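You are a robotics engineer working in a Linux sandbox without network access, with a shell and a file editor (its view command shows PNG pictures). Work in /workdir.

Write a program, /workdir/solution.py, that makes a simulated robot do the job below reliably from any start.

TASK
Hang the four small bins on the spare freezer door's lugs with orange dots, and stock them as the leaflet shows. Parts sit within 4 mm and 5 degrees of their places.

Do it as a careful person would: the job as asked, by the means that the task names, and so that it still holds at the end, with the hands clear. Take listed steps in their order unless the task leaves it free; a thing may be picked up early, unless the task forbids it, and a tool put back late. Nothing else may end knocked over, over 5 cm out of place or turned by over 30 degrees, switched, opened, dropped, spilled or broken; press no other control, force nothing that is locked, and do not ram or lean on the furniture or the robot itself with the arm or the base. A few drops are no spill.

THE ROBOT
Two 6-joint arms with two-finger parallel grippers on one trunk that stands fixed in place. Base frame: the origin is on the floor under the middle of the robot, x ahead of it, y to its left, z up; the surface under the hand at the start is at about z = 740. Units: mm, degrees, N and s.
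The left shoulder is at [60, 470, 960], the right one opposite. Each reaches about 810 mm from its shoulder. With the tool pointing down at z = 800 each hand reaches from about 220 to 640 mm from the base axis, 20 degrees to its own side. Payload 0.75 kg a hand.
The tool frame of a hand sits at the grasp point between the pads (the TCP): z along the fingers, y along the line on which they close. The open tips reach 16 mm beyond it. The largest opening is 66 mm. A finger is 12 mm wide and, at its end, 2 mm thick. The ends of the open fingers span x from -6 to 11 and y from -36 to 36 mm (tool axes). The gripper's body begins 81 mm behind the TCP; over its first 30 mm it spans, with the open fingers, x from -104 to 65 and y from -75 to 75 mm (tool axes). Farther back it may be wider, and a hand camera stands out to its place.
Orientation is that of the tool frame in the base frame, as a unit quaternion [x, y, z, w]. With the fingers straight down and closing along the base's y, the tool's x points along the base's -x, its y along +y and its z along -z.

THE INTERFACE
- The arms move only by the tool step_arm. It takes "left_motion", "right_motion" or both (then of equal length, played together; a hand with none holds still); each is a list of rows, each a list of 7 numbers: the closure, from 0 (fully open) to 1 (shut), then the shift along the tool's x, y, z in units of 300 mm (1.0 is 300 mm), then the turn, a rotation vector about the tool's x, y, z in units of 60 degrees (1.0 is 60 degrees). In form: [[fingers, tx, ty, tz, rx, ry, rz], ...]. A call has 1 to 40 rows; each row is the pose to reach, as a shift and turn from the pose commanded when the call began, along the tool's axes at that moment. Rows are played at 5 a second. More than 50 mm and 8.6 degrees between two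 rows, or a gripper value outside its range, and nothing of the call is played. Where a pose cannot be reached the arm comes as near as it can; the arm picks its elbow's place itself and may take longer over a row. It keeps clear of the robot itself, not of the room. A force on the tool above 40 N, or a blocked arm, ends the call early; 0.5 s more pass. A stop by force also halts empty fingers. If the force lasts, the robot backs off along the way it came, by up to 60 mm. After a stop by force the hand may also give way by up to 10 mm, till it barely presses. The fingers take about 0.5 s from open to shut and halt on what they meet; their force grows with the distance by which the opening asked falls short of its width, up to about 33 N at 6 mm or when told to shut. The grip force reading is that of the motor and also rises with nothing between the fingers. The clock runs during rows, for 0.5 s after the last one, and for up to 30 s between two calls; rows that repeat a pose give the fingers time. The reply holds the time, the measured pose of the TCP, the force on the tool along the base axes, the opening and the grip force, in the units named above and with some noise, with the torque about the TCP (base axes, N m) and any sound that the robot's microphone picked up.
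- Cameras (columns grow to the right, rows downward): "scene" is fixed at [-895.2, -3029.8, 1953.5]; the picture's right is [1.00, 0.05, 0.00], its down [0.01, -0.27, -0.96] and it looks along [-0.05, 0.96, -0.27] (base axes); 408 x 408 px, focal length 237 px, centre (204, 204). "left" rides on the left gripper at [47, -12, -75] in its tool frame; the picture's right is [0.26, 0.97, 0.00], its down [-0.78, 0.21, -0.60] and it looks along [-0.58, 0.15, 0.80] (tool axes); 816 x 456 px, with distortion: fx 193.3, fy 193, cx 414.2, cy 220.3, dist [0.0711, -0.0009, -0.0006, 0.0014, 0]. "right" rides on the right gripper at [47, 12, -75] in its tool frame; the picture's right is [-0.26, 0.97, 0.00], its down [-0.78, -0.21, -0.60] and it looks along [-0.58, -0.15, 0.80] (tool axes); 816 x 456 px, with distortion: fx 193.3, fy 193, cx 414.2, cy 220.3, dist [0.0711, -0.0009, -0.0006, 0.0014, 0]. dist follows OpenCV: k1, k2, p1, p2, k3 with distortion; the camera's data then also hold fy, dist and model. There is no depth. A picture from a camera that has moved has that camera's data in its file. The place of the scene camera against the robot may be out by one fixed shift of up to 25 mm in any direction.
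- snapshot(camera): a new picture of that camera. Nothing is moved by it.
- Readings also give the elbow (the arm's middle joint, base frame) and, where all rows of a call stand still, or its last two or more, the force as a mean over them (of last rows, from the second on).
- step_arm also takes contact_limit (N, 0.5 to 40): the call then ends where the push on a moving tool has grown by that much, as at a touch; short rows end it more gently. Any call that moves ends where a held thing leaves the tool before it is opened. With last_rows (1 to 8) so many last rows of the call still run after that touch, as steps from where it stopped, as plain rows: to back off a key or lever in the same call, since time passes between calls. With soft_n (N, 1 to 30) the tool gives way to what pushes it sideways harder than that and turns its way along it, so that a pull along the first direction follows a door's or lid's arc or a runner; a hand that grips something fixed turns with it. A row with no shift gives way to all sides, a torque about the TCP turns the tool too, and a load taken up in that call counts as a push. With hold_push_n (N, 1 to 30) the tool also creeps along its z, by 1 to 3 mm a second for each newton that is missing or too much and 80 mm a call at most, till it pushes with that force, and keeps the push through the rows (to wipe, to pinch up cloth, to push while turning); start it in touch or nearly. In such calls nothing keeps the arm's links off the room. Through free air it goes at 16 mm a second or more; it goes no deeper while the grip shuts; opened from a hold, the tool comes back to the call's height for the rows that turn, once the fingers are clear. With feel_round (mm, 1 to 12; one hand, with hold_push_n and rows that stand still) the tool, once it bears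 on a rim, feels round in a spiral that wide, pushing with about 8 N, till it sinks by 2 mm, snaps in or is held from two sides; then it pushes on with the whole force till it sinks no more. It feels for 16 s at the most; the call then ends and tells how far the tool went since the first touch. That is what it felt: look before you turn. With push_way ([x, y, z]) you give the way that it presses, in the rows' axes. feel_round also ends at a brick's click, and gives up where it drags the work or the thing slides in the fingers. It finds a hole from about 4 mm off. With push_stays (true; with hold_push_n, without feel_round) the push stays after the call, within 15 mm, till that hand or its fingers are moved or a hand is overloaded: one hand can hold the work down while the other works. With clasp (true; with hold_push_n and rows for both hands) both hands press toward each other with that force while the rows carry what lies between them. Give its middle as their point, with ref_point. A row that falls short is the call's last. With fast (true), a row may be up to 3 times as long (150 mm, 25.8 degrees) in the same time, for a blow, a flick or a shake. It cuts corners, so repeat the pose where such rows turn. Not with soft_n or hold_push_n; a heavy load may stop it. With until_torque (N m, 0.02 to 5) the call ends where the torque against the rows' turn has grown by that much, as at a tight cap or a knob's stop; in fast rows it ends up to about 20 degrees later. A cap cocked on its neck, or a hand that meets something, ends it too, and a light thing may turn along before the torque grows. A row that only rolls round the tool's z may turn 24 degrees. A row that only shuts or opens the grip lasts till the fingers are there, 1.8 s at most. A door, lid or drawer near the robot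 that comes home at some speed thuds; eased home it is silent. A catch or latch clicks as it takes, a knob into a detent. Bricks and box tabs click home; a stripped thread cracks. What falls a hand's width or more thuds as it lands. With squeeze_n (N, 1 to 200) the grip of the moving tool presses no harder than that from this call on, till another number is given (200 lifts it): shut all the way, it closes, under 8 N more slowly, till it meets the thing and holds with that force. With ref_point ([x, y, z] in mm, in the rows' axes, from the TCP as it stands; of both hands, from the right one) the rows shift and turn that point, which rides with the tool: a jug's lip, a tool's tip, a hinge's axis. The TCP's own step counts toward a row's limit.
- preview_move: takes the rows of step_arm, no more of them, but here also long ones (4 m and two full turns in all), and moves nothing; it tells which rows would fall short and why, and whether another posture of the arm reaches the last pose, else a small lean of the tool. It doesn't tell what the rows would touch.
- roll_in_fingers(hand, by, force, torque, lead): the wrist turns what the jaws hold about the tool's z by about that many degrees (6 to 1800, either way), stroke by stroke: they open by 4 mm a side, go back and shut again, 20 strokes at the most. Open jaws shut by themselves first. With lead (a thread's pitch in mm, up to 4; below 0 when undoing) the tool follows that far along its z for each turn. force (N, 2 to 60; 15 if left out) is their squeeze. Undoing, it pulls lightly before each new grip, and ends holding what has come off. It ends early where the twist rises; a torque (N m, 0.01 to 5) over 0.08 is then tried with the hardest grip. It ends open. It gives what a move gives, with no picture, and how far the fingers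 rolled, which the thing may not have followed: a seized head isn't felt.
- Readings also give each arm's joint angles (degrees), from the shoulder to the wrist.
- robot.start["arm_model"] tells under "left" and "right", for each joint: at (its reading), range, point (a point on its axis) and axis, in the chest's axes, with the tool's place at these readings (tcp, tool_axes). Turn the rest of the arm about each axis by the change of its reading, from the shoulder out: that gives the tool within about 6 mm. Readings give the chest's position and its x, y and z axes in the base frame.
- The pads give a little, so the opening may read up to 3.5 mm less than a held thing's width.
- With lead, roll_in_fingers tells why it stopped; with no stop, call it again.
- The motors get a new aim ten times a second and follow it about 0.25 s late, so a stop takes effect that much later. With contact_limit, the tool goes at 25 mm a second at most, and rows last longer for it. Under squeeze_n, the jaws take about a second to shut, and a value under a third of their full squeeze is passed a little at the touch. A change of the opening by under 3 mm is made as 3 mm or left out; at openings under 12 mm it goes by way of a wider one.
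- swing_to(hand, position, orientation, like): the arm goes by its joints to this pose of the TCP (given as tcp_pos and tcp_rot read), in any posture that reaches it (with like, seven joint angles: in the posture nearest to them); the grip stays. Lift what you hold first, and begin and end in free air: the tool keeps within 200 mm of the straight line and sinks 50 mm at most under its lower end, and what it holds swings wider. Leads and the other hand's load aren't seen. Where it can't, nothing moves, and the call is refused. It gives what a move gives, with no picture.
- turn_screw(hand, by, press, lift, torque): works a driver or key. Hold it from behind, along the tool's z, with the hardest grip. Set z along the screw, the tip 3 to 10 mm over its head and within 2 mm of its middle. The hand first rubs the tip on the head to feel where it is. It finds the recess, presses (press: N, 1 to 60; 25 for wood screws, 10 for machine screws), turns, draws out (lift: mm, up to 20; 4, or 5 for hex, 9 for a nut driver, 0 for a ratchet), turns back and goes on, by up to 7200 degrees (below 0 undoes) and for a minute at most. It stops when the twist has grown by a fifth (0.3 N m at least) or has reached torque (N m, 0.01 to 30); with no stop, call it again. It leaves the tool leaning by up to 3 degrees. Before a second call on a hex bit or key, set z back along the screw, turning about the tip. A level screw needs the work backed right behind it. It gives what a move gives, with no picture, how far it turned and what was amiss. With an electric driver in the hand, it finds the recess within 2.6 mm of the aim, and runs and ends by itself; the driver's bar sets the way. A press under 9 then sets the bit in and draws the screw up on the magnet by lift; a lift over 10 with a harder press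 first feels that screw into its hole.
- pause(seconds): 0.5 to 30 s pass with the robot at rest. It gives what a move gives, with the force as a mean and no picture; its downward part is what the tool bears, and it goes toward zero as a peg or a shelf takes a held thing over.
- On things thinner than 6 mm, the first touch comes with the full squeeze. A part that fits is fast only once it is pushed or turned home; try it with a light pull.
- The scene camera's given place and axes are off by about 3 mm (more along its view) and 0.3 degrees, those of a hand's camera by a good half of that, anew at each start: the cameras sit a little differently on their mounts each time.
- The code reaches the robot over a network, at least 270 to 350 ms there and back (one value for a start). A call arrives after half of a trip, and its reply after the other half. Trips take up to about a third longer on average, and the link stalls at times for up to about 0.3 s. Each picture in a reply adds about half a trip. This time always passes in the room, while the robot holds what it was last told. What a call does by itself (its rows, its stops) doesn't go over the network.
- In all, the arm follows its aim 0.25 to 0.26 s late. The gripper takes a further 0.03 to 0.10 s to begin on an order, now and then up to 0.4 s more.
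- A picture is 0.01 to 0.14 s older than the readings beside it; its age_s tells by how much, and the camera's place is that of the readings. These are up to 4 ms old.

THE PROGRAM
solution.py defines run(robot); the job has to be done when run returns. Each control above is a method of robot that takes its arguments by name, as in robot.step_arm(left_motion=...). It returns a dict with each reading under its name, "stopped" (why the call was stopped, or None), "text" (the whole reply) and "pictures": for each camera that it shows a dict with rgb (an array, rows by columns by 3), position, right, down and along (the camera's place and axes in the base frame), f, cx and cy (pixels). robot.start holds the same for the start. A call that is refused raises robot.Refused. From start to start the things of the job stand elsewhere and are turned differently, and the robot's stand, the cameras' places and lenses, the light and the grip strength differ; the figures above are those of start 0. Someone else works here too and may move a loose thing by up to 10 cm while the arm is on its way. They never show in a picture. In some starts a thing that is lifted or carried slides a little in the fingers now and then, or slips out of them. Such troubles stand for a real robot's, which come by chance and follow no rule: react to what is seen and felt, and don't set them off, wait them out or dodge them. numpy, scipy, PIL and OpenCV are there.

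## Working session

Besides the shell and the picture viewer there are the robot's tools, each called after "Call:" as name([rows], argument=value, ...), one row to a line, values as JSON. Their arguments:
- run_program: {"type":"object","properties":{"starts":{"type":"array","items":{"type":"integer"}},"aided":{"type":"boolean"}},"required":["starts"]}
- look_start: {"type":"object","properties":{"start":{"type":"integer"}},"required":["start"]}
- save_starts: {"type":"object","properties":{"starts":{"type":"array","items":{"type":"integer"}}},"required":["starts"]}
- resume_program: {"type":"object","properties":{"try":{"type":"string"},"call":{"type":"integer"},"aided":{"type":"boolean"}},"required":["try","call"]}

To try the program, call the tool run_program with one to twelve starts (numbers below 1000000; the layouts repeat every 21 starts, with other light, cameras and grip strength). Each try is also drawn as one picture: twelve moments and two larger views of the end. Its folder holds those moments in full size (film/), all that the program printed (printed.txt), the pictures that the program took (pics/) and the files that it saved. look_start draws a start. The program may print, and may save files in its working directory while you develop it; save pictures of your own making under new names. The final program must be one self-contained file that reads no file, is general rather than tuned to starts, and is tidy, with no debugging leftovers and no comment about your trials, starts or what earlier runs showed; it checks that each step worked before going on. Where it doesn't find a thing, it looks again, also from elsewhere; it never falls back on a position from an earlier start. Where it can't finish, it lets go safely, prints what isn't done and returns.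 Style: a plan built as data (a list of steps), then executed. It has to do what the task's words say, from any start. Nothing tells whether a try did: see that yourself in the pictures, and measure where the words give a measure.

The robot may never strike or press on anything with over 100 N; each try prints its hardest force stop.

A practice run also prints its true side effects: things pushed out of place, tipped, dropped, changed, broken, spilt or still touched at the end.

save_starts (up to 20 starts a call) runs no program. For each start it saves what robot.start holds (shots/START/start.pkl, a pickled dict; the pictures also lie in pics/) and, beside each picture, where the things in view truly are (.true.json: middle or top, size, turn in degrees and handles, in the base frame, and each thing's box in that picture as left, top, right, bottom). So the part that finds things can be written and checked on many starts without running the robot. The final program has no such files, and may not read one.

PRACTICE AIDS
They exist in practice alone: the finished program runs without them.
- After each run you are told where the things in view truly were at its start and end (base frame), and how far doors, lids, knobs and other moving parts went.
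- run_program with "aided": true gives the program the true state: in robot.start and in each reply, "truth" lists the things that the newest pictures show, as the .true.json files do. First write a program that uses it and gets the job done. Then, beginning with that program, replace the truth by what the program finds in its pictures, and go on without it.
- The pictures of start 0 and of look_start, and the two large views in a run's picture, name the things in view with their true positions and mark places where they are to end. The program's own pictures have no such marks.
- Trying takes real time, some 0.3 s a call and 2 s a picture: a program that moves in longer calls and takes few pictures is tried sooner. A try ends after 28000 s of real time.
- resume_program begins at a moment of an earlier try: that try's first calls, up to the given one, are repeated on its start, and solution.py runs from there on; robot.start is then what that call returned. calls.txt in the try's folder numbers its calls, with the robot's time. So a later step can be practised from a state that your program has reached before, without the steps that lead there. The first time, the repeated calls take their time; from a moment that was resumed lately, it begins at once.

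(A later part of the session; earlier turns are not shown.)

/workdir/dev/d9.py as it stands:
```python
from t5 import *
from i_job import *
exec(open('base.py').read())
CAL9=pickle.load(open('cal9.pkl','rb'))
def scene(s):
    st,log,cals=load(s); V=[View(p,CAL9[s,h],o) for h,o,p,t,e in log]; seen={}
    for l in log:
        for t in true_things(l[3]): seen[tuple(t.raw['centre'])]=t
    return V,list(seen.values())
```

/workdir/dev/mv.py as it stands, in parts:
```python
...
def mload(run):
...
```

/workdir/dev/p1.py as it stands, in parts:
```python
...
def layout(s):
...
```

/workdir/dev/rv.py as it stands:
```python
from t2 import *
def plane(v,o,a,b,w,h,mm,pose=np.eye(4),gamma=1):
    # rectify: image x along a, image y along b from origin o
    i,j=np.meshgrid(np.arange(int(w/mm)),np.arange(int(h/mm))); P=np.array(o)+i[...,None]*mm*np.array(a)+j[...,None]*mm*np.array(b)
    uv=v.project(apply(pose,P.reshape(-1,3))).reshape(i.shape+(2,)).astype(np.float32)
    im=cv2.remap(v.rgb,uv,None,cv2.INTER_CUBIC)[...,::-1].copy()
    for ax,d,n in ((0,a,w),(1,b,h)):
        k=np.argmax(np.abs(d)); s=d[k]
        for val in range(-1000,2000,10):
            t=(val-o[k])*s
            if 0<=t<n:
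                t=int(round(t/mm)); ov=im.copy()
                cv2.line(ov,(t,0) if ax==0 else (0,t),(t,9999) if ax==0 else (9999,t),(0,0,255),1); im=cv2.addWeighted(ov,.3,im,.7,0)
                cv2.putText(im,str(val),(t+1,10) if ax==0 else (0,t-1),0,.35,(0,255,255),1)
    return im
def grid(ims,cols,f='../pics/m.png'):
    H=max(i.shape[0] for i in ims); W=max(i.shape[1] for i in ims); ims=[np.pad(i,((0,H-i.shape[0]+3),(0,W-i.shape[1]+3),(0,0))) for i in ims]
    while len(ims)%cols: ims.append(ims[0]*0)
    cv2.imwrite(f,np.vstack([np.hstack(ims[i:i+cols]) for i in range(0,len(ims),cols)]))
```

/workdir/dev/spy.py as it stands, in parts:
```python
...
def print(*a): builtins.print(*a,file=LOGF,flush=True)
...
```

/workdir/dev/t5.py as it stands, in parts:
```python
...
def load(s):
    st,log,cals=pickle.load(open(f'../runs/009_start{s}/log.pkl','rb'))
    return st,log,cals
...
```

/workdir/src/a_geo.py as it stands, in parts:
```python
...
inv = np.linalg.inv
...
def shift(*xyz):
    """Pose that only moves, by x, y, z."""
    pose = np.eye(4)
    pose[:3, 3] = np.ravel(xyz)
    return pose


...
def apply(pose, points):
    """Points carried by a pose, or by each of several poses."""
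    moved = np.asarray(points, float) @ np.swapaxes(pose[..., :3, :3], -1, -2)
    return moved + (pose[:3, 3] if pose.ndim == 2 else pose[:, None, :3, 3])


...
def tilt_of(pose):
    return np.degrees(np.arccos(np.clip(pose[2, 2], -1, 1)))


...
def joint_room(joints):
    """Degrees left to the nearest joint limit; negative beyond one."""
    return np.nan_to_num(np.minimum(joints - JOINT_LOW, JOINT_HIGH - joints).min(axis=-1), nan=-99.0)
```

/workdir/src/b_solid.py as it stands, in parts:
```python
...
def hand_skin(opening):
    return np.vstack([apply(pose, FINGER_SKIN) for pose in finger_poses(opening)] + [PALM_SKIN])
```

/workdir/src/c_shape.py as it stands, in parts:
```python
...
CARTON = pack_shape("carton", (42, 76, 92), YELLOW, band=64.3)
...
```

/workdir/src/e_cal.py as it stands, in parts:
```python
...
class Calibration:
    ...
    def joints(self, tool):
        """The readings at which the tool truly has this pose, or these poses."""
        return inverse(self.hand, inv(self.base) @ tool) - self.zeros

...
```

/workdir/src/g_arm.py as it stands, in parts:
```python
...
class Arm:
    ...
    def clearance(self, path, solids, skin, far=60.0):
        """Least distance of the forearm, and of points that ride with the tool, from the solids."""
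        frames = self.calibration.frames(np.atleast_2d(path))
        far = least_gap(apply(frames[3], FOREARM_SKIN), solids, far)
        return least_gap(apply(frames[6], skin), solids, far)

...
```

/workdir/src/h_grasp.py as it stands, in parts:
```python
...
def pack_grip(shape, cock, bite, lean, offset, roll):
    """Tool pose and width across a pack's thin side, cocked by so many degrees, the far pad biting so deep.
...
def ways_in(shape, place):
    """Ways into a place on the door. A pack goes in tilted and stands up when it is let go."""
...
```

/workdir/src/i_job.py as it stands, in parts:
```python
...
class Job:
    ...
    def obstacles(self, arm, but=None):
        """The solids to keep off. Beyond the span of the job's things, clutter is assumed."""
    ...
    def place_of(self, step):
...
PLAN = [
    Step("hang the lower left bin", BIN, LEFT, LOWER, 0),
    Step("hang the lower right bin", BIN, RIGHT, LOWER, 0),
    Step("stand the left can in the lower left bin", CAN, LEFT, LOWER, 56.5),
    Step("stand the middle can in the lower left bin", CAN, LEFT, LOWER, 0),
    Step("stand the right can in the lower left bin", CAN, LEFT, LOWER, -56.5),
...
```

Call:
run_program(starts=[0,2,5,6,7,8,10,12], aided=true)

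```text
start 0: the program ran to its end; ended at 831 s after 331 calls; force stops 0; side effects: none; picture: runs/029_start0/film.png
truly, at the start (base frame, mm): small door bin middle [397.0, 451.0, 774.0], turned -90.0 degrees; small door bin middle [397.0, 239.0, 774.0], turned -90.0 degrees; small door bin middle [503.0, 451.0, 774.0], turned -90.0 degrees; small door bin middle [503.0, 239.0, 774.0], turned -90.0 degrees; peach nectar can middle [399.0, 35.0, 793.0], turned -110.0 degrees; peach nectar can middle [399.0, -49.0, 793.0], turned -85.0 degrees; peach nectar can middle [410.0, -142.0, 793.0], turned 116.0 degrees; lemon ice carton middle [399.0, -233.0, 790.0], turned -87.0 degrees; lemon ice carton middle [475.0, -233.0, 790.0], turned 76.0 degrees; freeze pop box middle [499.0, -35.0, 793.0], turned -88.0 degrees; blue t-shirt middle [490.0, -495.0, 779.0], its own corners (two of the hem, then the upper outer ends) [[409.0, -490.0, 746.0], [485.0, -472.0, 745.0], [506.0, -593.0, 745.0], [429.0, -422.0, 747.0]], the middle of its top edge [582.0, -548.0, 746.0], 17% lying open; white tub middle [481.0, -505.0, 777.0], turned -90.0 degrees
truly, at the end (base frame, mm): small door bin middle [397.0, 451.0, 774.0], turned -90.0 degrees; small door bin middle [628.0, 7.0, 867.0], turned -90.0 degrees; small door bin middle [503.0, 451.0, 774.0], turned -90.0 degrees; lemon ice carton middle [646.0, 48.0, 887.0], turned 90.0 degrees; lemon ice carton middle [475.0, -233.0, 790.0], turned 76.0 degrees; freeze pop box middle [499.0, -35.0, 793.0], turned -88.0 degrees; blue t-shirt middle [490.0, -495.0, 779.0], its own corners (two of the hem, then the upper outer ends) [[409.0, -490.0, 746.0], [485.0, -472.0, 745.0], [506.0, -593.0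, 745.0], [429.0, -422.0, 747.0]], the middle of its top edge [582.0, -548.0, 746.0], 17% lying open; white tub middle [481.0, -505.0, 777.0], turned -90.0 degrees; bin tray middle [451.0, 345.0, 747.0], turned -90.0 degrees

start 2: the program ran to its end; ended at 893 s after 356 calls; force stops 0; side effects: none; picture: runs/029_start2/film.png
truly, at the start (base frame, mm): small door bin middle [397.0, 451.0, 774.0], turned -90.0 degrees; small door bin middle [397.0, 239.0, 774.0], turned -90.0 degrees; small door bin middle [503.0, 451.0, 774.0], turned -90.0 degrees; small door bin middle [503.0, 239.0, 774.0], turned -90.0 degrees; peach nectar can middle [399.0, 35.0, 793.0], turned -110.0 degrees; peach nectar can middle [399.0, -49.0, 793.0], turned -85.0 degrees; peach nectar can middle [624.0, -194.0, 789.0], turned -89.0 degrees; lemon ice carton middle [399.0, -233.0, 790.0], turned -87.0 degrees; lemon ice carton middle [488.0, -234.0, 790.0], turned 29.0 degrees; freeze pop box middle [499.0, -35.0, 793.0], turned -88.0 degrees; blue t-shirt middle [490.0, -495.0, 779.0], its own corners (two of the hem, then the upper outer ends) [[409.0, -490.0, 746.0], [485.0, -472.0, 745.0], [506.0, -593.0, 745.0], [429.0, -422.0, 747.0]], the middle of its top edge [582.0, -548.0, 746.0], 17% lying open; white tub middle [481.0, -505.0, 777.0], turned -90.0 degrees
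truly, at the end (base frame, mm): small door bin middle [397.0, 451.0, 774.0], turned -90.0 degrees; small door bin middle [627.0, 8.0, 867.0], turned -90.0 degrees; peach nectar can middle [628.0, 280.0, 845.0], turned -81.0 degrees; lemon ice carton middle [640.0, 50.0, 887.0], turned -91.0 degrees; lemon ice carton middle [488.0, -234.0, 790.0], turned 29.0 degrees; freeze pop box middle [499.0, -35.0, 793.0], turned -88.0 degrees; blue t-shirt middle [490.0, -495.0, 779.0], its own corners (two of the hem, then the upper outer ends) [[409.0, -490.0, 746.0], [485.0, -472.0, 745.0], [506.0, -593.0, 745.0], [429.0, -422.0, 747.0]], the middle of its top edge [582.0, -548.0, 746.0], 17% lying open; white tub middle [481.0, -505.0, 777.0], turned -90.0 degrees; bin tray middle [451.0, 345.0, 747.0], turned -90.0 degrees
truly, parts that move: white pizza box back wall turns from 90 (shut) to 0 (open) degrees: -0 at the start, -0 to -0 on the way, -0 at the end; white pizza box lid turns from 90 (shut) to 0 (open) degrees: 0 at the start, 0 to 0 on the way, 0 at the end

start 5: the program ran to its end; ended at 567 s after 222 calls; force stops 1, the hardest at 40 N; side effects: mini bin is still touched; picture: runs/029_start5/film.png
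truly, at the start (base frame, mm): small door bin middle [397.0, 451.0, 774.0], turned -90.0 degrees; small door bin middle [397.0, 239.0, 774.0], turned -90.0 degrees; small door bin middle [503.0, 451.0, 774.0], turned -90.0 degrees; small door bin middle [503.0, 239.0, 774.0], turned -90.0 degrees; peach nectar can middle [399.0, 35.0, 793.0], turned -110.0 degrees; peach nectar can middle [399.0, -49.0, 793.0], turned -85.0 degrees; peach nectar can middle [380.0, -145.0, 793.0], turned 156.0 degrees; lemon ice carton middle [399.0, -233.0, 790.0], turned -87.0 degrees; lemon ice carton middle [508.0, -202.0, 790.0], turned -98.0 degrees; freeze pop box middle [499.0, -35.0, 793.0], turned -88.0 degrees; blue t-shirt middle [490.0, -495.0, 779.0], its own corners (two of the hem, then the upper outer ends) [[409.0, -490.0, 746.0], [485.0, -472.0, 745.0], [506.0, -593.0, 745.0], [429.0, -422.0, 747.0]], the middle of its top edge [582.0, -548.0, 746.0], 17% lying open; white tub middle [481.0, -505.0, 777.0], turned -90.0 degrees; spare freezer door middle [685.0, 116.0, 981.0], turned -90.0 degrees
truly, at the end (base frame, mm): small door bin middle [385.0, 455.0, 774.0], turned -92.0 degrees; small door bin middle [615.0, 9.0, 867.0], turned -88.0 degrees; small door bin middle [491.0, 451.0, 774.0], turned -92.0 degrees; small door bin middle [608.0, 221.0, 824.0], turned -88.0 degrees; peach nectar can middle [610.0, 281.0, 846.0], turned -69.0 degrees; peach nectar can middle [612.0, 224.0, 847.0], turned -42.0 degrees; peach nectar can middle [380.0, -145.0, 793.0], turned 156.0 degrees; lemon ice carton middle [399.0, -233.0, 790.0], turned -87.0 degrees; lemon ice carton middle [508.0, -202.0, 790.0], turned -98.0 degrees; freeze pop box middle [499.0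, -35.0, 793.0], turned -88.0 degrees; spare freezer door middle [669.0, 118.0, 981.0], turned -88.0 degrees; bin tray middle [434.0, 347.0, 747.0], turned -92.0 degrees; stock tray middle [451.0, -105.0, 747.0], turned -90.0 degrees; blue t-shirt middle [490.0, -495.0, 779.0], its own corners (two of the hem, then the upper outer ends) [[409.0, -490.0, 746.0], [485.0, -472.0, 745.0], [506.0, -593.0, 745.0], [429.0, -422.0, 747.0]], the middle of its top edge [582.0, -548.0, 746.0], 17% lying open; white tub middle [481.0, -505.0, 777.0], turned -90.0 degrees

start 6: the program ran to its end; ended at 1019 s after 388 calls; force stops 0; side effects: none; picture: runs/029_start6/film.png
truly, at the start (base frame, mm): small door bin middle [397.0, 451.0, 774.0], turned -90.0 degrees; small door bin middle [397.0, 239.0, 774.0], turned -90.0 degrees; small door bin middle [503.0, 451.0, 774.0], turned -90.0 degrees; small door bin middle [503.0, 239.0, 774.0], turned -90.0 degrees; peach nectar can middle [395.0, 23.0, 793.0], turned -109.0 degrees; peach nectar can middle [396.0, -61.0, 793.0], turned -84.0 degrees; lemon ice carton middle [398.0, -245.0, 790.0], turned -86.0 degrees; lemon ice carton middle [501.0, -229.0, 790.0], turned -177.0 degrees; freeze pop box middle [496.0, -45.0, 793.0], turned -87.0 degrees; blue t-shirt middle [490.0, -495.0, 779.0], its own corners (two of the hem, then the upper outer ends) [[409.0, -490.0, 746.0], [485.0, -472.0, 745.0], [506.0, -593.0, 745.0], [429.0, -422.0, 747.0]], the middle of its top edge [582.0, -548.0, 746.0], 17% lying open; white tub middle [481.0, -505.0, 777.0], turned -90.0 degrees
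truly, at the end (base frame, mm): small door bin middle [627.0, 8.0, 867.0], turned -90.0 degrees; lemon ice carton middle [561.0, 37.0, 798.0], turned -90.0 degrees; lemon ice carton middle [548.0, -79.0, 795.0], turned 0.0 degrees; freeze pop box middle [493.0, -46.0, 793.0], turned -88.0 degrees; blue t-shirt middle [490.0, -495.0, 779.0], its own corners (two of the hem, then the upper outer ends) [[409.0, -490.0, 746.0], [485.0, -472.0, 745.0], [506.0, -593.0, 745.0], [429.0, -422.0, 747.0]], the middle of its top edge [582.0, -548.0, 746.0], 17% lying open; white tub middle [481.0, -505.0, 777.0], turned -90.0 degrees; bin tray middle [451.0, 345.0, 747.0], turned -90.0 degrees
truly, parts that move: white pizza box left side turns from 90 (shut) to 0 (open) degrees: 0 at the start, 0 to 0 on the way, 0 at the end

start 7: the program ran to its end; ended at 502 s after 197 calls; force stops 0; side effects: mini bin is still touched; picture: runs/029_start7/film.png
truly, at the start (base frame, mm): small door bin middle [390.0, 439.0, 774.0], turned -89.0 degrees; small door bin middle [393.0, 227.0, 774.0], turned -89.0 degrees; small door bin middle [496.0, 441.0, 774.0], turned -89.0 degrees; small door bin middle [499.0, 229.0, 774.0], turned -89.0 degrees; peach nectar can middle [399.0, 35.0, 793.0], turned -110.0 degrees; peach nectar can middle [399.0, -49.0, 793.0], turned -85.0 degrees; peach nectar can middle [601.0, -211.0, 789.0], turned -89.0 degrees; lemon ice carton middle [398.0, -218.0, 790.0], turned 160.0 degrees; lemon ice carton middle [488.0, -199.0, 790.0], turned 98.0 degrees; freeze pop box middle [499.0, -35.0, 793.0], turned -88.0 degrees; blue t-shirt middle [490.0, -495.0, 779.0], its own corners (two of the hem, then the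 upper outer ends) [[409.0, -490.0, 746.0], [485.0, -472.0, 745.0], [506.0, -593.0, 745.0], [429.0, -422.0, 747.0]], the middle of its top edge [582.0, -548.0, 746.0], 17% lying open; white tub middle [481.0, -505.0, 777.0], turned -90.0 degrees
truly, at the end (base frame, mm): small door bin middle [381.0, 442.0, 774.0], turned -91.0 degrees; small door bin middle [615.0, 8.0, 867.0], turned -88.0 degrees; small door bin middle [487.0, 440.0, 774.0], turned -91.0 degrees; small door bin middle [607.0, 221.0, 824.0], turned -87.0 degrees; peach nectar can middle [609.0, 281.0, 846.0], turned -81.0 degrees; peach nectar can middle [611.0, 223.0, 847.0], turned -44.0 degrees; peach nectar can middle [601.0, -211.0, 789.0], turned -89.0 degrees; lemon ice carton middle [398.0, -218.0, 790.0], turned 160.0 degrees; lemon ice carton middle [488.0, -199.0, 790.0], turned 98.0 degrees; freeze pop box middle [499.0, -35.0, 793.0], turned -88.0 degrees; spare freezer door middle [669.0, 118.0, 981.0], turned -88.0 degrees; bin tray middle [432.0, 335.0, 747.0], turned -91.0 degrees; stock tray middle [451.0, -105.0, 747.0], turned -90.0 degrees; blue t-shirt middle [490.0, -495.0, 779.0], its own corners (two of the hem, then the upper outer ends) [[409.0, -490.0, 746.0], [485.0, -472.0, 745.0], [506.0, -593.0, 745.0], [429.0, -422.0, 747.0]], the middle of its top edge [582.0, -548.0, 746.0], 17% lying open; white tub middle [481.0, -505.0, 777.0], turned -90.0 degrees

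start 8: the program ran to its end; ended at 1038 s after 410 calls; force stops 0; side effects: none; picture: runs/029_start8/film.png
truly, at the start (base frame, mm): small door bin middle [387.0, 423.0, 774.0], turned -89.0 degrees; small door bin middle [392.0, 211.0, 774.0], turned -89.0 degrees; small door bin middle [493.0, 426.0, 774.0], turned -89.0 degrees; small door bin middle [498.0, 214.0, 774.0], turned -89.0 degrees; peach nectar can middle [399.0, 35.0, 793.0], turned -110.0 degrees; peach nectar can middle [399.0, -49.0, 793.0], turned -85.0 degrees; peach nectar can middle [399.0, -133.0, 793.0], turned -60.0 degrees; lemon ice carton middle [399.0, -233.0, 790.0], turned -87.0 degrees; lemon ice carton middle [499.0, -209.0, 790.0], turned -92.0 degrees; freeze pop box middle [499.0, -35.0, 793.0], turned -88.0 degrees; blue t-shirt middle [490.0, -495.0, 779.0], its own corners (two of the hem, then the upper outer ends) [[409.0, -490.0, 746.0], [485.0, -472.0, 745.0], [506.0, -593.0, 745.0], [429.0, -422.0, 747.0]], the middle of its top edge [582.0, -548.0, 746.0], 17% lying open; white tub middle [481.0, -505.0, 777.0], turned -90.0 degrees
truly, at the end (base frame, mm): small door bin middle [387.0, 423.0, 774.0], turned -89.0 degrees; small door bin middle [628.0, 7.0, 867.0], turned -90.0 degrees; small door bin middle [493.0, 426.0, 774.0], turned -89.0 degrees; lemon ice carton middle [646.0, 48.0, 887.0], turned -90.0 degrees; lemon ice carton middle [499.0, -209.0, 790.0], turned -92.0 degrees; freeze pop box middle [499.0, -35.0, 793.0], turned -88.0 degrees; blue t-shirt middle [490.0, -495.0, 779.0], its own corners (two of the hem, then the upper outer ends) [[409.0, -490.0, 746.0], [485.0, -472.0, 745.0], [506.0, -593.0, 745.0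], [429.0, -422.0, 747.0]], the middle of its top edge [582.0, -548.0, 746.0], 17% lying open; white tub middle [481.0, -505.0, 777.0], turned -90.0 degrees; bin tray middle [444.0, 318.0, 747.0], turned -89.0 degrees

start 10: the program did not end by itself; ended at 127 s after 55 calls; force stops 0; side effects: none; picture: runs/029_start10/film.png
truly, at the start (base frame, mm): small door bin middle [397.0, 501.0, 774.0], turned -90.0 degrees; small door bin middle [397.0, 289.0, 774.0], turned -90.0 degrees; small door bin middle [503.0, 501.0, 774.0], turned -90.0 degrees; small door bin middle [503.0, 289.0, 774.0], turned -90.0 degrees; peach nectar can middle [399.0, 85.0, 793.0], turned -110.0 degrees; peach nectar can middle [399.0, 1.0, 793.0], turned -85.0 degrees; peach nectar can middle [522.0, -121.0, 793.0], turned 84.0 degrees; lemon ice carton middle [399.0, -183.0, 790.0], turned -87.0 degrees; lemon ice carton middle [393.0, -264.0, 786.0], turned -4.0 degrees; freeze pop box middle [499.0, 15.0, 793.0], turned -88.0 degrees; blue t-shirt middle [490.0, -445.0, 779.0], its own corners (two of the hem, then the upper outer ends) [[409.0, -440.0, 746.0], [485.0, -422.0, 745.0], [506.0, -543.0, 745.0], [429.0, -372.0, 747.0]], the middle of its top edge [582.0, -498.0, 746.0], 17% lying open; white tub middle [481.0, -455.0, 777.0], turned -90.0 degrees
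truly, at the end (base frame, mm): small door bin middle [397.0, 501.0, 774.0], turned -90.0 degrees; small door bin middle [397.0, 289.0, 774.0], turned -90.0 degrees; small door bin middle [503.0, 501.0, 774.0], turned -90.0 degrees; small door bin middle [503.0, 289.0, 774.0], turned -90.0 degrees; peach nectar can middle [399.0, 85.0, 793.0], turned -110.0 degrees; peach nectar can middle [399.0, 1.0, 793.0], turned -85.0 degrees; peach nectar can middle [522.0, -121.0, 793.0], turned 84.0 degrees; lemon ice carton middle [399.0, -183.0, 790.0], turned -87.0 degrees; lemon ice carton middle [393.0, -264.0, 786.0], turned -4.0 degrees; freeze pop box middle [499.0, 15.0, 793.0], turned -88.0 degrees; stock tray middle [451.0, -55.0, 747.0], turned -90.0 degrees; blue t-shirt middle [490.0, -445.0, 779.0], its own corners (two of the hem, then the upper outer ends) [[409.0, -440.0, 746.0], [485.0, -422.0, 745.0], [506.0, -543.0, 745.0], [429.0, -372.0, 747.0]], the middle of its top edge [582.0, -498.0, 746.0], 17% lying open; bin tray middle [451.0, 395.0, 747.0], turned -90.0 degrees; white tub middle [481.0, -455.0, 777.0], turned -90.0 degrees

start 12: the program ran to its end; ended at 2450 s after 907 calls; force stops 0; side effects: none; picture: runs/029_start12/film.png
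truly, at the start (base frame, mm): small door bin middle [395.0, 442.0, 774.0], turned -90.0 degrees; small door bin middle [393.0, 230.0, 774.0], turned -90.0 degrees; small door bin middle [501.0, 441.0, 774.0], turned -90.0 degrees; small door bin middle [499.0, 229.0, 774.0], turned -90.0 degrees; peach nectar can middle [400.0, 16.0, 793.0], turned -168.0 degrees; peach nectar can middle [382.0, -78.0, 793.0], turned -90.0 degrees; peach nectar can middle [633.0, -237.0, 789.0], turned -174.0 degrees; lemon ice carton middle [378.0, -217.0, 790.0], turned 159.0 degrees; lemon ice carton middle [462.0, -268.0, 790.0], turned 75.0 degrees; freeze pop box middle [483.0, -73.0, 793.0], turned -93.0 degrees; blue t-shirt middle [490.0, -495.0, 779.0], its own corners (two of the hem, then the upper outer ends) [[409.0, -490.0, 746.0], [485.0, -472.0, 745.0], [506.0, -593.0, 745.0], [429.0, -422.0, 747.0]], the middle of its top edge [582.0, -548.0, 746.0], 17% lying open; white tub middle [481.0, -505.0, 777.0], turned -90.0 degrees; spare freezer door middle [685.0, 116.0, 981.0], turned -90.0 degrees
truly, at the end (base frame, mm): small door bin middle [395.0, 442.0, 774.0], turned -90.0 degrees; small door bin middle [627.0, 7.0, 867.0], turned -90.0 degrees; small door bin middle [501.0, 441.0, 774.0], turned -90.0 degrees; lemon ice carton middle [575.0, -130.0, 780.0], turned 90.0 degrees; lemon ice carton middle [631.0, 51.0, 887.0], turned 90.0 degrees; freeze pop box middle [483.0, -73.0, 793.0], turned -93.0 degrees; blue t-shirt middle [490.0, -495.0, 779.0], its own corners (two of the hem, then the upper outer ends) [[409.0, -490.0, 746.0], [485.0, -472.0, 745.0], [506.0, -593.0, 745.0], [429.0, -422.0, 747.0]], the middle of its top edge [582.0, -548.0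, 746.0], 17% lying open; white tub middle [481.0, -505.0, 777.0], turned -90.0 degrees; bin tray middle [448.0, 335.0, 747.0], turned -90.0 degrees
```

```bash
cd /workdir/runs; tail -n 5 029_start10/log.txt | cut -c1-200; tail -n 3 029_start10/printed.txt; for s in 5 7; do echo == $s; awk '/stand the right can/{p=1} p' 029_start$s/log.txt | grep -v TEXT | cut -c1-170 | head -9; done
```

```text
gauge [0. 2. 0.] door [685.0, 166.0, 981.0] levels [[0, 4], [1, 5]]
== 5
Not done: hang the lower left bin; stand the right can in the lower left bin; stand the left carton in the lower right bin; stand the right carton in the lower right bin;
end t 566.3 door [626. 114. 740.] [[0, 4], [1, 5]] [inf, np.float64(1.7), np.float64(2.2), np.float64(1.7), inf, inf, inf, inf, inf, inf]
== 7
Not done: hang the lower left bin; stand the right can in the lower left bin; stand the left carton in the lower right bin; stand the right carton in the lower right bin;
end t 501.9 door [626. 114. 740.] [[0, 4], [1, 5]] [inf, np.float64(2.1), np.float64(1.3), np.float64(1.3), inf, inf, inf, inf, inf, inf]
```

```bash
cd /workdir/runs; for s in 0 2 8; do echo == $s; awk '/stand the left carton/{p=1} p' 029_start$s/log.txt | grep -v -E 'TEXT|pick .* d[01]\.[0-9]$' | cut -c1-150 | head -19; done
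```

```text
== 0
# stand the left carton in the lower right bin t536 call224
  move right v8.8 from[ 398. -232.] hd-177 tcp[-0. -8. 78.] z[ 0.   0.6 -0.8] x[-0.   0.8  0.6]
   settle 0 tries miss 1.9 [ 1.9 -0.1  1. ] bias [ 0.  -0.   0.1  0.1 -0.1  0.1]
 238 carry true[400. -10. 820.] yaw0 tilt1/1 err[-1.1  1.1 -0.7] dyaw-0.2 tilt0.1 e0.88 c0.85 n45 op39.6 d0.6
   settle 3 tries miss 0.8 [0.2 0.1 1. ] bias [ 0.1 -0.4 -0.   0.2 -0.  -0.1]
 248 let_go true[400.  -9. 790.] yaw0 tilt0/0 err[-1.8  0.5 -0. ] dyaw-0.3 tilt0.0 e0.95 c0.85 n58 op57.7 d1.5
  move left v1.8 from[398.  -9.] hd-0 tcp[-4. -5. 97.] z[ 0.3 -0.3 -0.9] x[ 0.1  1.  -0.2]
   settle 1 tries miss 2.0 [-1.6 -1.1 -0.9] bias [-0.1 -0.3  0.5 -0.  -0.  -0.1]
 264 carry true[561.  52. 962.] yaw-1 tilt24/9 err[-1.4 -0.2 -0.6] dyaw0.3 tilt23.9 e0.90 c0.84 n55 op42.5 d1.4
 269 set_down true[615.  51. 893.] yaw0 tilt18/9 err[-0.7 -0.5  0.8] dyaw0.2 tilt17.5 e0.88 c0.83 n55 op42.5 d0.8
    down true[616.  51. 890.] yaw-1 tilt18/8 err[-1.1  0.2  0.1] dyaw1.0 tilt18.0
   WATCH 273 carton [633.  51. 887.] 90.0 2 18
    open true[633.  51. 887.] yaw0 tilt2/2 err[-17.3  -0.2   5.4] dyaw0.2 tilt18.1
 275 let_go true[633.  51. 887.] yaw0 tilt2/2 err[0.4 0.1 0.1] dyaw-0.3 tilt2.9 e0.73 c0.77 n152 op57.7 d2.9
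 275 let_go-nb true[627.   7. 867.] yaw0 tilt2/3 err[-0.2  0.7  0.8] dyaw0.1 tilt1.6 e0.72 c0.85 n143 op57.7 d1.0
  move left v-6.4 from[636.  51.] hd-0 tcp[-9. -5. 86.] z[ 0.6 -0.3 -0.8] x[ 0.2  1.  -0.2]
   settle 6 tries miss 5.0 [ 1.1 -0.3  6.9] bias [-0.1  0.4 -0.6 -0.2  0.1  0.1]
To stand the left carton in the lower right bin: the fingers missed the carton.
   WATCH 292 carton [646.  48. 887.] 90.0 0 14
== 2
# stand the left carton in the lower right bin t556 call221
  move right v5.1 from[ 399. -233.] hd3 tcp[-0.  6. 81.] z[ 0.   0.2 -1. ] x[-0.  -1.  -0.2]
 235 carry true[398. -50. 819.] yaw1 tilt0/0 err[-0.4 -0.3  0.6] dyaw-0.5 tilt0.5 e0.84 c0.89 n44 op39.8 d0.3
   settle 6 tries miss 0.3 [ 0.4 -0.5  0.5] bias [-0.  -0.1 -0.3  0.1 -0.1 -0. ]
 247 let_go true[399. -49. 790.] yaw0 tilt0/0 err[ 0.3 -0.7  1.1] dyaw0.5 tilt0.0 e0.91 c0.91 n58 op57.9 d1.1
  move left v3.0 from[399. -50.] hd1 tcp[-4. -5. 97.] z[ 0.3 -0.3 -0.9] x[ 0.1  1.  -0.2]
 263 carry true[562.  51. 961.] yaw0 tilt24/9 err[-0.8 -0.4  0.5] dyaw-0.2 tilt22.9 e0.81 c0.83 n62 op42.6 d1.1
 267 set_down true[616.  50. 898.] yaw0 tilt19/10 err[-0.7  0.5 -0. ] dyaw-0.0 tilt18.7 e0.88 c0.85 n62 op42.6 d0.7
    down true[616.  50. 891.] yaw0 tilt18/9 err[-1.4  0.7  0.3] dyaw0.1 tilt17.8
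   WATCH 271 carton [633.  50. 887.] -90.0 2 18
    open true[633.  50. 887.] yaw0 tilt2/2 err[-16.7   0.1   5.4] dyaw-0.1 tilt18.2
 273 let_go true[633.  50. 887.] yaw0 tilt2/2 err[ 0.7 -0.   0.1] dyaw0.1 tilt2.5 e0.76 c0.82 n148 op57.6 d3.3
 273 let_go-nb true[627.   8. 867.] yaw0 tilt2/3 err[ 0.7 -0.1 -1.4] dyaw-0.2 tilt0.9 e0.80 c0.89 n144 op57.6 d0.9
  move left v-3.8 from[636.  50.] hd0 tcp[-9. -5. 86.] z[ 0.6 -0.3 -0.8] x[ 0.2  1.  -0.2]
   settle 6 tries miss 1.5 [ 1.   0.  -1.1] bias [-0.   0.3 -0.2  0.1 -0.2  0. ]
 287 pick true[637.  48. 888.] yaw-1 tilt8/5 err[ 8.2  0.5 -2.9] dyaw1.1 tilt20.9 FAILED op49.1 
To stand the left carton in the lower right bin: the carton is not where it should be.
 289 clear_hands true[638.  48. 888.] yaw-1 tilt9/5 err[ 7.3  0.2 -2.5] dyaw1.1 tilt20.9 FAILED op48.9 
   settle 6 tries miss 1.0 [-0.3  0.5 -1.3] bias [-0.1 -0.2 -0.3 -0.1 -0.1 -0.2]
== 8
# stand the left carton in the lower right bin t486 call199
  move right v10.4 from[ 399. -233.] hd3 tcp[-0.  1. 80.] z[ 0.   0.1 -1. ] x[-0.   1.   0.1]
   settle 3 tries miss 0.9 [ 0.5  0.7 -0. ] bias [ 0.   0.   0.  -0.1  0.   0.1]
 214 carry true[398.  -7. 820.] yaw0 tilt1/2 err[-1.   1.1  0.1] dyaw-0.0 tilt0.5 e0.89 c0.81 n45 op39.8 d0.6
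 220 let_go true[399.  -9. 790.] yaw0 tilt0/0 err[-0.2  1.3  0.3] dyaw0.0 tilt0.0 e0.95 c0.86 n58 op57.8 d1.0
  move left v3.2 from[399.  -8.] hd0 tcp[ -4. -15.  97.] z[ 0.3 -0.3 -0.9] x[ 0.1  1.  -0.2]
 234 carry true[561.  50. 960.] yaw0 tilt22/9 err[-0.9  0.3 -0.1] dyaw-0.1 tilt21.5 e0.90 c0.81 n54 op42.8 d0.6
 239 set_down true[616.  50. 898.] yaw-1 tilt17/8 err[-1.5  0.5 -0.3] dyaw0.5 tilt16.5 e0.87 c0.87 n54 op42.8 d0.4
    down true[617.  49. 890.] yaw0 tilt17/9 err[-2.3  2.  -0.7] dyaw0.0 tilt15.9
   WATCH 244 carton [634.  48. 887.] -90.0 2 18
    open true[634.  48. 887.] yaw0 tilt2/2 err[-17.7   0.7   3.7] dyaw0.2 tilt16.3
 246 let_go true[634.  48. 887.] yaw0 tilt2/2 err[-0.4  1.3 -0.1] dyaw0.2 tilt2.0 e0.78 c0.83 n146 op57.8 d5.6
 246 let_go-nb true[627.   7. 867.] yaw0 tilt2/3 err[ 0.3  1.1 -1.5] dyaw-0.3 tilt1.6 e0.78 c0.88 n134 op57.8 d1.1
  move left v-2.5 from[635.  49.] hd0 tcp[-9. -5. 86.] z[ 0.6 -0.3 -0.8] x[ 0.2  1.  -0.2]
   settle 3 tries miss 0.7 [-0.5  0.  -0.4] bias [ 0.   0.1 -0.1  0.1  0.3  0. ]
 258 pick true[637.  46. 889.] yaw-1 tilt12/7 err[-1.5  0.9 -0. ] dyaw0.5 tilt11.6 e0.61 c0.73 n65 op46.6 d9.2
   settle 5 tries miss 0.7 [-0.6  1.   1.6] bias [ 0.   0.  -0.7  0.1  0.5 -0.1]
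 265 set_down true[626.  50. 896.] yaw-1 tilt17/9 err[-2.4  1.  -0.5] dyaw0.6 tilt16.5 e0.90 c0.72 n54 op43.9 d5.9
   settle 5 tries miss 0.8 [ 1.  -0.9 -1.2] bias [ 0.   0.2 -0.9 -0.1  0.5 -0. ]
```

```bash
cd /workdir/dev; python3 -c "
import pickle; r=pickle.load(open('../shots/0/start.pkl','rb')); print([j['range'] for j in r['arm_model']['left']['joints']] if 'joints' in r['arm_model']['left'] else r['arm_model']['left'])" | cut -c1-600
cat > p7.py <<'E'
from p1 import *
job=layout(3)
for k,step in enumerate(PLAN[:7]):
    t=[x for x in job.things if x.shape is step.shape and not x.step][0]; place=job.place_of(step)
    if step.shape is CARTON:
        arm=job.arms[k-5]; sg=1 if k==5 else -1; solids=job.obstacles(arm,t); print(arm.hand,'lean: (room final/way, j3) for tilt 10 12 14 16')
        for lean in range(0,65,10):
          for roll in 90,-90:
            row=[]
            for tilt in 10,12,14,16:
                w=[w for w in ways_in(CARTON,place) if abs(tilt_of(w.poses[-1])-tilt)<.1][0]
                for s in 1,-1:
                    g=pack_grip(CARTON,16,6,s*lean,10*sg,roll)[0]
                    if g[1,2]*sg<=0: break
                j=arm.calibration.joints(np.array(w.poses[::-1])@g)
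                row.append('      -      ' if np.isnan(j).any() else f'{arm.clearance(j[0],solids,hand_skin(58),30):4.0f}/{arm.clearance(j,solids,hand_skin(58),30):3.0f} {j[0,2]:3.0f}{"!" if joint_room(j).min()<0 else " "}')
            print(lean,roll,*row,j[0].round())
    t.pose=place; t.step=step
E
python3 p7.py
```

```text
{'at': [48.83, 0.55, 0.0, 64.5, 0.04, 116.13, 48.73], 'range': [[-175.0, 175.0], [-104.0, 70.0], [0.0, 0.0], [2.0, 178.0], [-175.0, 175.0], [-105.0, 126.0], [-175.0, 175.0]], 'point': [[60.0, 470.0, -48.0], [60.0, 470.0, 0.0], [60.0, 470.0, 0.0], [101.1, 423.0, 299.4], [220.5, 286.5, 383.8], [280.1, 218.3, 426.0], [278.7, 219.8, 321.2]], 'axis': [[0.0, 0.0, -1.0], [0.7528, 0.6583, 0.0], [0.0, 0.0, 0.0], [0.7528, 0.6583, 0.0], [-0.5968, 0.6825, -0.4218], [0.753, 0.658, -0.0007], [0.0141, -0.0151, 0.9998]], 'slides': [False, False, False, False, False, False, False], 'tcp': [277.4, 221.3, 226.3]
left lean: (room final/way, j3) for tilt 10 12 14 16
0 90       -             -             -             -       [43. nan nan nan nan nan]
0 -90       -             -             -             -       [44. nan nan nan nan nan]
10 90       -             -          9/  9  25     9/  9  34  [ 41.  53.  34. -14.  62. -48.]
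10 -90       -          2/  2  15!    2/  2  30     4/  4  37  [ 41.  52.  37. -14.  60. 131.]
20 90   -7/ -7  31    -7/ -7  39    -6/ -6  44     1/  1  49  [ 38.  46.  49.  -3.  48. -56.]
20 -90   -6/ -6  35    -6/ -6  41    -6/ -6  47    -1/ -1  51  [ 38.  45.  51.  -3.  47. 123.]
30 90   -6/ -6  45    -5/ -5  50    -4/ -4  54    -3/ -3  58  [ 35.  42.  58.  14.  38. -72.]
30 -90   -9/ -9  47    -8/ -8  52    -7/ -7  56    -3/ -3  59  [ 34.  42.  59.  15.  38. 107.]
40 90   -8/ -8  53    -8/ -8  57    -5/ -5  60    -3/ -3  63  [ 31.  41.  63.  37.  35. -94.]
40 -90   -9/ -9  54    -9/ -9  58    -8/ -8  61    -8/ -8  64  [31. 41. 64. 38. 34. 85.]
50 90   -9/ -9  57    -9/ -9  60    -8/ -8  63    -6/ -6  66  [  28.   42.   66.   59.   37. -115.]
50 -90   -9/ -9  57    -9/ -9  60    -9/ -9  63    -8/ -8  66  [27. 43. 66. 60. 37. 64.]
60 90   -9/ -9  58    -9/ -9  61    -9/ -9  63    -9/ -9  66  [  25.   45.   66.   75.   44. -131.]
60 -90   -9/ -9  58    -9/ -9  60    -9/ -9  63    -9/ -9  65  [25. 46. 65. 75. 44. 49.]
right lean: (room final/way, j3) for tilt 10 12 14 16
0 90       -             -             -             -       [45. nan nan nan nan nan]
0 -90       -             -             -             -       [45. nan nan nan nan nan]
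10 90       -             -             -          4/  4  25  [ 42.  58.  25. -14.  67. 131.]
10 -90       -             -             -             -       [43. nan nan nan nan nan]
20 90   -7/ -7  22!   -6/ -6  32    -6/ -6  39    -1/ -1  45  [ 39.  49.  45.  -4.  50. 125.]
20 -90       -         -6/ -6  28    -6/ -6  36     1/  1  42  [ 40.  50.  42.  -4.  51. -55.]
30 90   -8/ -8  41    -8/ -8  46    -6/ -6  50    -2/ -2  54  [ 36.  45.  54.  13.  39. 110.]
30 -90   -8/ -8  39    -6/ -6  44    -5/ -5  49    -3/ -3  53  [ 36.  45.  53.  12.  40. -69.]
40 90   -9/ -9  49    -9/ -9  53    -9/ -9  57    -8/ -8  60  [32. 44. 60. 35. 35. 89.]
40 -90   -8/ -8  48    -8/ -8  52    -6/ -6  56    -4/ -4  59  [ 33.  44.  59.  34.  35. -89.]
50 90   -8/ -8  53    -8/ -8  56    -8/ -8  60    -8/ -8  62  [29. 45. 62. 57. 37. 67.]
50 -90   -9/ -9  53    -9/ -9  56    -9/ -9  59    -6/ -6  62  [  30.   44.   62.   56.   37. -111.]
60 90   -9/ -9  54    -9/ -9  57    -9/ -9  60    -9/ -9  62  [26. 48. 62. 74. 43. 52.]
60 -90   -9/ -9  54    -9/ -9  57    -9/ -9  60    -8/ -8  62  [  27.   47.   62.   74.   43. -128.]
```

```bash
cd /workdir/dev; cat > k7.py <<'E'
from mv import *
for run in sys.argv[1:]:
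    for m in mload(run):
        if m['shape'] in('carton','box') and m['held']:
            g=inv(m['pose'])@m['view'].tool; sh=m['sh']; ax=g[:3,1]*np.sign(g[0,1]); cock=np.degrees(np.arctan2(ax[2],ax[0]))
            if cock<4: continue
            s=np.sign(g[0,1]); tips=apply(g,[(-2,s*m['opening']/2,16),(9,s*m['opening']/2,16)])
            print(run[-7:],m['n'],m['tag'],m['hand'][0],f"cock{cock:.1f} bite{sh.size[2]-tips[:,2].min():.1f} lean{np.degrees(np.arcsin(g[1,2])):.0f} op{m['opening']} tilt{tilt_of(m['pose']):.0f} j3 {m['view'].joints[2]:.0f}")
E
python3 k7.py 029_start0 029_start2 029_start8 029_start6 029_start12 | head -40; cd ../runs; for s in 6 12; do echo == $s; awk '/stand the left carton/{p=1} p' 029_start$s/log.txt | grep -E '^#|^To|STOP|down true|let_go true|move|WATCH' | cut -c1-130 | head -22; done
```

```text
_start0 261 pick l cock14.8 bite6.2 lean-14 op42.5 tilt1 j3 71
_start0 264 carry l cock14.9 bite5.3 lean-14 op42.5 tilt24 j3 58
_start0 269 set_down l cock15.1 bite5.6 lean-14 op42.5 tilt18 j3 29
_start2 260 pick l cock15.1 bite7.0 lean-14 op42.8 tilt0 j3 57
_start2 263 carry l cock16.1 bite6.4 lean-14 op42.6 tilt23 j3 59
_start2 267 set_down l cock15.4 bite6.5 lean-14 op42.6 tilt19 j3 38
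_start2 287 pick l cock18.5 bite5.4 lean-16 op49.1 tilt21 j3 34
_start2 289 clear_hands l cock18.5 bite5.4 lean-16 op48.9 tilt21 j3 34
_start2 334 pick l cock14.5 bite8.0 lean-14 op42.6 tilt1 j3 49
_start2 337 carry l cock7.6 bite8.1 lean-14 op41.1 tilt30 j3 58
_start2 339 carry l cock7.1 bite8.4 lean-14 op41.1 tilt29 j3 56
_start2 344 set_down l cock8.1 bite8.0 lean-14 op41.0 tilt21 j3 23
_start8 231 pick l cock15.8 bite6.1 lean-15 op42.8 tilt0 j3 72
_start8 234 carry l cock15.9 bite5.7 lean-15 op42.8 tilt22 j3 56
_start8 239 set_down l cock16.0 bite5.9 lean-15 op42.8 tilt16 j3 34
_start8 258 pick l cock26.2 bite4.7 lean-14 op46.6 tilt12 j3 35
_start8 265 set_down l cock20.3 bite4.9 lean-14 op43.9 tilt16 j3 43
_start8 289 pick l cock27.1 bite5.5 lean-15 op47.3 tilt12 j3 39
_start8 295 set_down l cock19.5 bite6.2 lean-14 op43.9 tilt15 j3 36
_start8 299 clear_hands l cock20.0 bite5.9 lean-16 op44.2 tilt17 j3 24
_start8 339 pick l cock15.6 bite5.6 lean-14 op42.8 tilt0 j3 72
_start8 342 carry l cock16.1 bite5.1 lean-14 op42.8 tilt21 j3 57
_start8 346 set_down l cock15.8 bite5.5 lean-14 op42.8 tilt16 j3 35
_start6 237 pick l cock13.1 bite7.1 lean-14 op42.2 tilt3 j3 68
_start6 240 carry l cock13.4 bite6.6 lean-14 op42.2 tilt25 j3 59
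_start6 243 set_down l cock13.2 bite6.7 lean-14 op42.2 tilt20 j3 36
_start6 262 pick l cock17.5 bite1.1 lean-15 op46.2 tilt21 j3 26
_start6 264 clear_hands l cock17.5 bite1.1 lean-15 op46.2 tilt21 j3 26
_start6 351 pick l cock14.7 bite5.8 lean-14 op42.2 tilt1 j3 60
_start6 354 carry l cock15.1 bite5.4 lean-14 op42.2 tilt24 j3 58
_start6 358 set_down l cock15.2 bite5.6 lean-14 op42.2 tilt18 j3 34
_start6 379 pick l cock17.5 bite1.6 lean-16 op46.9 tilt21 j3 29
_start6 381 clear_hands l cock17.5 bite1.6 lean-16 op46.9 tilt21 j3 29
start12 381 pick l cock15.2 bite4.0 lean-14 op41.8 tilt1 j3 64
start12 384 carry l cock14.0 bite4.1 lean-13 op41.5 tilt23 j3 55
start12 390 set_down l cock14.5 bite3.4 lean-13 op41.5 tilt16 j3 26
start12 415 pick l cock27.4 bite3.7 lean-15 op46.1 tilt11 j3 37
start12 419 set_down l cock20.4 bite4.3 lean-14 op42.9 tilt15 j3 37
start12 422 clear_hands l cock24.0 bite1.4 lean-16 op43.2 tilt14 j3 36
start12 513 pick l cock15.3 bite6.6 lean-14 op42.6 tilt0 j3 57
== 6
# stand the left carton in the lower right bin t533 call203
  move right v10.5 from[ 397. -244.] hd4 tcp[-0. -2. 80.] z[ 0.  0. -1.] x[-0. -1. -0.]
 224 let_go true[396. -19. 790.] yaw0 tilt0/0 err[-0.7  0.5  0.2] dyaw-0.2 tilt0.0 e0.91 c0.90 n58 op57.8 d1.6
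  move left v2.8 from[395. -19.] hd-0 tcp[-4. -5. 97.] z[ 0.3 -0.3 -0.9] x[ 0.1  1.  -0.2]
 243 set_down true[615.  51. 898.] yaw0 tilt21/10 err[0.1 0.1 0. ] dyaw0.3 tilt20.3 e0.90 c0.85 n64 op42.2 d0.2
    down true[616.  50. 890.] yaw0 tilt21/9 err[-0.2 -0.1 -0.2] dyaw-0.1 tilt20.0
 249 let_go true[637.  50. 887.] yaw0 tilt2/2 err[ 0.4  0.  -0.1] dyaw-0.4 tilt2.2 e0.76 c0.89 n148 op58.1 d4.8
  move left v-7.3 from[639.  50.] hd-0 tcp[-9. -5. 86.] z[ 0.6 -0.3 -0.8] x[ 0.2  1.  -0.2]
To stand the left carton in the lower right bin: the carton is not where it should be.
   STOP step_arm stopped in row 10 (left hand): the held thing left the tool; the commanded pose is now the measured one
To stand the left carton in the lower right bin: the left arm was stopped: stopped in row 10 (left hand): the held thing left the 
   WATCH 270 carton [561.  37. 798.] -90.0 169 123
  move right v10.8 from[ 501. -229.] hd-87 tcp[-0. -2. 80.] z[ 0.  0. -1.] x[-0. -1. -0.]
 340 let_go true[394. -42. 790.] yaw0 tilt0/0 err[-0.3  1.1  0.4] dyaw-0.1 tilt0.0 e0.92 c0.90 n58 op57.8 d1.6
  move left v2.7 from[394. -41.] hd-0 tcp[-4. -5. 97.] z[ 0.3 -0.3 -0.9] x[ 0.1  1.  -0.2]
 358 set_down true[615.  50. 901.] yaw0 tilt19/9 err[-0.6  0.6 -0.2] dyaw0.1 tilt18.1 e0.88 c0.84 n62 op42.2 d0.4
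    down true[615.  51. 890.] yaw0 tilt19/9 err[-0.3  0.2 -0.3] dyaw0.1 tilt18.3
   WATCH 367 carton [635.  51. 887.] -90.0 2 20
 369 let_go true[635.  51. 887.] yaw0 tilt2/2 err[ 1.2 -0.5 -0.3] dyaw-0.1 tilt2.8 e0.74 c0.87 n146 op58.1 d5.8
  move left v-4.4 from[638.  50.] hd-0 tcp[-9. -5. 86.] z[ 0.6 -0.3 -0.8] x[ 0.2  1.  -0.2]
To stand the left carton in the lower right bin: the carton is not where it should be.
   STOP step_arm stopped in row 10 (left hand): the held thing left the tool; the commanded pose is now the measured one
== 12
# stand the left carton in the lower right bin t883 call343
  move right v10.3 from[ 378. -217.] hd69 tcp[-0. -1. 80.] z[ 0.   0.2 -1. ] x[-0.   1.   0.2]
 364 let_go true[390. -31. 790.] yaw1 tilt0/0 err[0.1 0.3 0.8] dyaw-0.1 tilt0.0 e0.95 c0.54 n58 op57.7 d1.0
  move left v3.7 from[390. -31.] hd1 tcp[-4. -8. 96.] z[ 0.3 -0.3 -0.9] x[-0.1 -1.   0.2]
 390 set_down true[615.  50. 894.] yaw-1 tilt17/9 err[-1.   0.5  0.9] dyaw1.1 tilt15.8 e0.86 c0.79 n48 op41.5 d0.6
    down true[616.  51. 890.] yaw0 tilt17/8 err[-0.9 -1.1  0.3] dyaw-0.1 tilt16.2
   WATCH 398 carton [633.  51. 887.] 90.0 2 17
 400 let_go true[633.  51. 887.] yaw0 tilt2/2 err[-0.7 -0.2  0.9] dyaw-0.3 tilt1.8 e0.84 c0.61 n142 op58.3 d4.3
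  move left v-3.4 from[634.  51.] hd-0 tcp[-9. -5. 86.] z[ 0.6 -0.3 -0.8] x[ 0.2  1.  -0.2]
 419 set_down true[626.  49. 891.] yaw0 tilt16/8 err[-1.2  0.7  0.3] dyaw0.1 tilt15.1 e0.85 c0.69 n54 op42.9 d7.0
To stand the left carton in the lower right bin: the left arm cannot go straight to its goal.
   STOP step_arm stopped in row 15 (left hand): the held thing left the tool; the commanded pose is now the measured one
To stand the left carton in the lower right bin: the left arm was stopped: stopped in row 15 (left hand): the held thing left the 
   WATCH 428 carton [ 575. -130.  780.] 90.0 99 178
  move right v11.1 from[ 462. -267.] hd-15 tcp[-0. -2. 80.] z[ 0.  0. -1.] x[-0. -1. -0.]
 501 let_go true[385. -54. 790.] yaw0 tilt0/0 err[ 0.6 -0.2  0.8] dyaw-0.1 tilt0.0 e0.93 c0.85 n58 op57.7 d0.7
  move left v3.7 from[386. -54.] hd-0 tcp[-4. -8. 96.] z[ 0.3 -0.3 -0.9] x[-0.1 -1.   0.2]
 519 set_down true[616.  49. 897.] yaw0 tilt16/8 err[-1.1 -0.7  0.9] dyaw-0.3 tilt15.6 e0.86 c0.75 n48 op42.6 d0.6
    down true[616.  50. 890.] yaw0 tilt17/8 err[-1.2  0.   0.8] dyaw0.0 tilt16.2
   WATCH 524 carton [631.  51. 887.] 90.0 2 19
 526 let_go true[631.  51. 887.] yaw0 tilt2/1 err[-0.8  0.1  0.8] dyaw-0.0 tilt1.8 e0.84 c0.60 n143 op57.7 d2.4
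# stand the right carton in the lower right bin t1366 call526
```

```bash
cd /workdir/dev; cat > p8.py <<'E'
from p1 import *
job=layout(3)
for k,step in enumerate(PLAN[:5]):
    t=[x for x in job.things if x.shape is step.shape and not x.step][0]; t.pose=job.place_of(step); t.step=step
place0=job.place_of(PLAN[5]._replace(across=0))
for arm,sg in zip(job.arms,(1,-1)):
  solids=job.obstacles(arm); print(arm.hand)
  for y in (42,20,0,-20,-42):
    place=place0@shift(0,sg*y,0); out=[]
    for off in 0,10,20:
      best=None
      for w in ways_in(CARTON,place):
        for lean in np.arange(5,81,2.5):
          for roll in 90,-90:
            for s in 1,-1:
                g=pack_grip(CARTON,15,6,s*lean,off*sg,roll)[0]
                if g[1,2]*sg<=0: break
            j=arm.calibration.joints(np.array(w.poses[::-1])@g)
            if np.isnan(j).any() or joint_room(j).min()<4: continue
            r=arm.clearance(j,solids,hand_skin(58),30)
            if r>3 and (best is None or r>best[0]): best=(r,tilt_of(w.poses[-1]),lean,roll,j[0,2])
        if best: break
      out.append('none' if not best else 'room%.0f tilt%.0f lean%.0f roll%d j3 %.0f'%best)
    print(' y',y*sg,' | '.join(out))
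E
python3 p8.py
```

```text
left
 y 42 room4 tilt13 lean15 roll-90 j3 27 | room5 tilt14 lean12 roll90 j3 28 | room4 tilt16 lean5 roll-90 j3 30
 y 20 room5 tilt12 lean25 roll90 j3 26 | room5 tilt13 lean20 roll90 j3 26 | room4 tilt13 lean18 roll90 j3 28
 y 0 room6 tilt11 lean32 roll-90 j3 27 | room5 tilt12 lean28 roll-90 j3 29 | room5 tilt12 lean25 roll90 j3 26
 y -20 room8 tilt12 lean40 roll90 j3 27 | room6 tilt11 lean38 roll-90 j3 29 | room6 tilt11 lean32 roll-90 j3 27
 y -42 room7 tilt13 lean50 roll90 j3 29 | room4 tilt12 lean48 roll90 j3 29 | room5 tilt12 lean42 roll90 j3 29
right
 y -42 room4 tilt14 lean20 roll-90 j3 27 | room5 tilt17 lean12 roll-90 j3 28 | room6 tilt17 lean8 roll90 j3 26
 y -20 room7 tilt15 lean25 roll-90 j3 27 | room3 tilt14 lean25 roll-90 j3 30 | room6 tilt15 lean20 roll-90 j3 30
 y 0 room3 tilt13 lean35 roll90 j3 28 | room7 tilt15 lean30 roll-90 j3 31 | room7 tilt15 lean25 roll-90 j3 27
 y 20 room10 tilt14 lean42 roll-90 j3 26 | room6 tilt13 lean40 roll90 j3 28 | room3 tilt13 lean35 roll90 j3 28
 y 42 room5 tilt16 lean55 roll-90 j3 30 | room7 tilt15 lean48 roll-90 j3 28 | room8 tilt14 lean45 roll-90 j3 28
```

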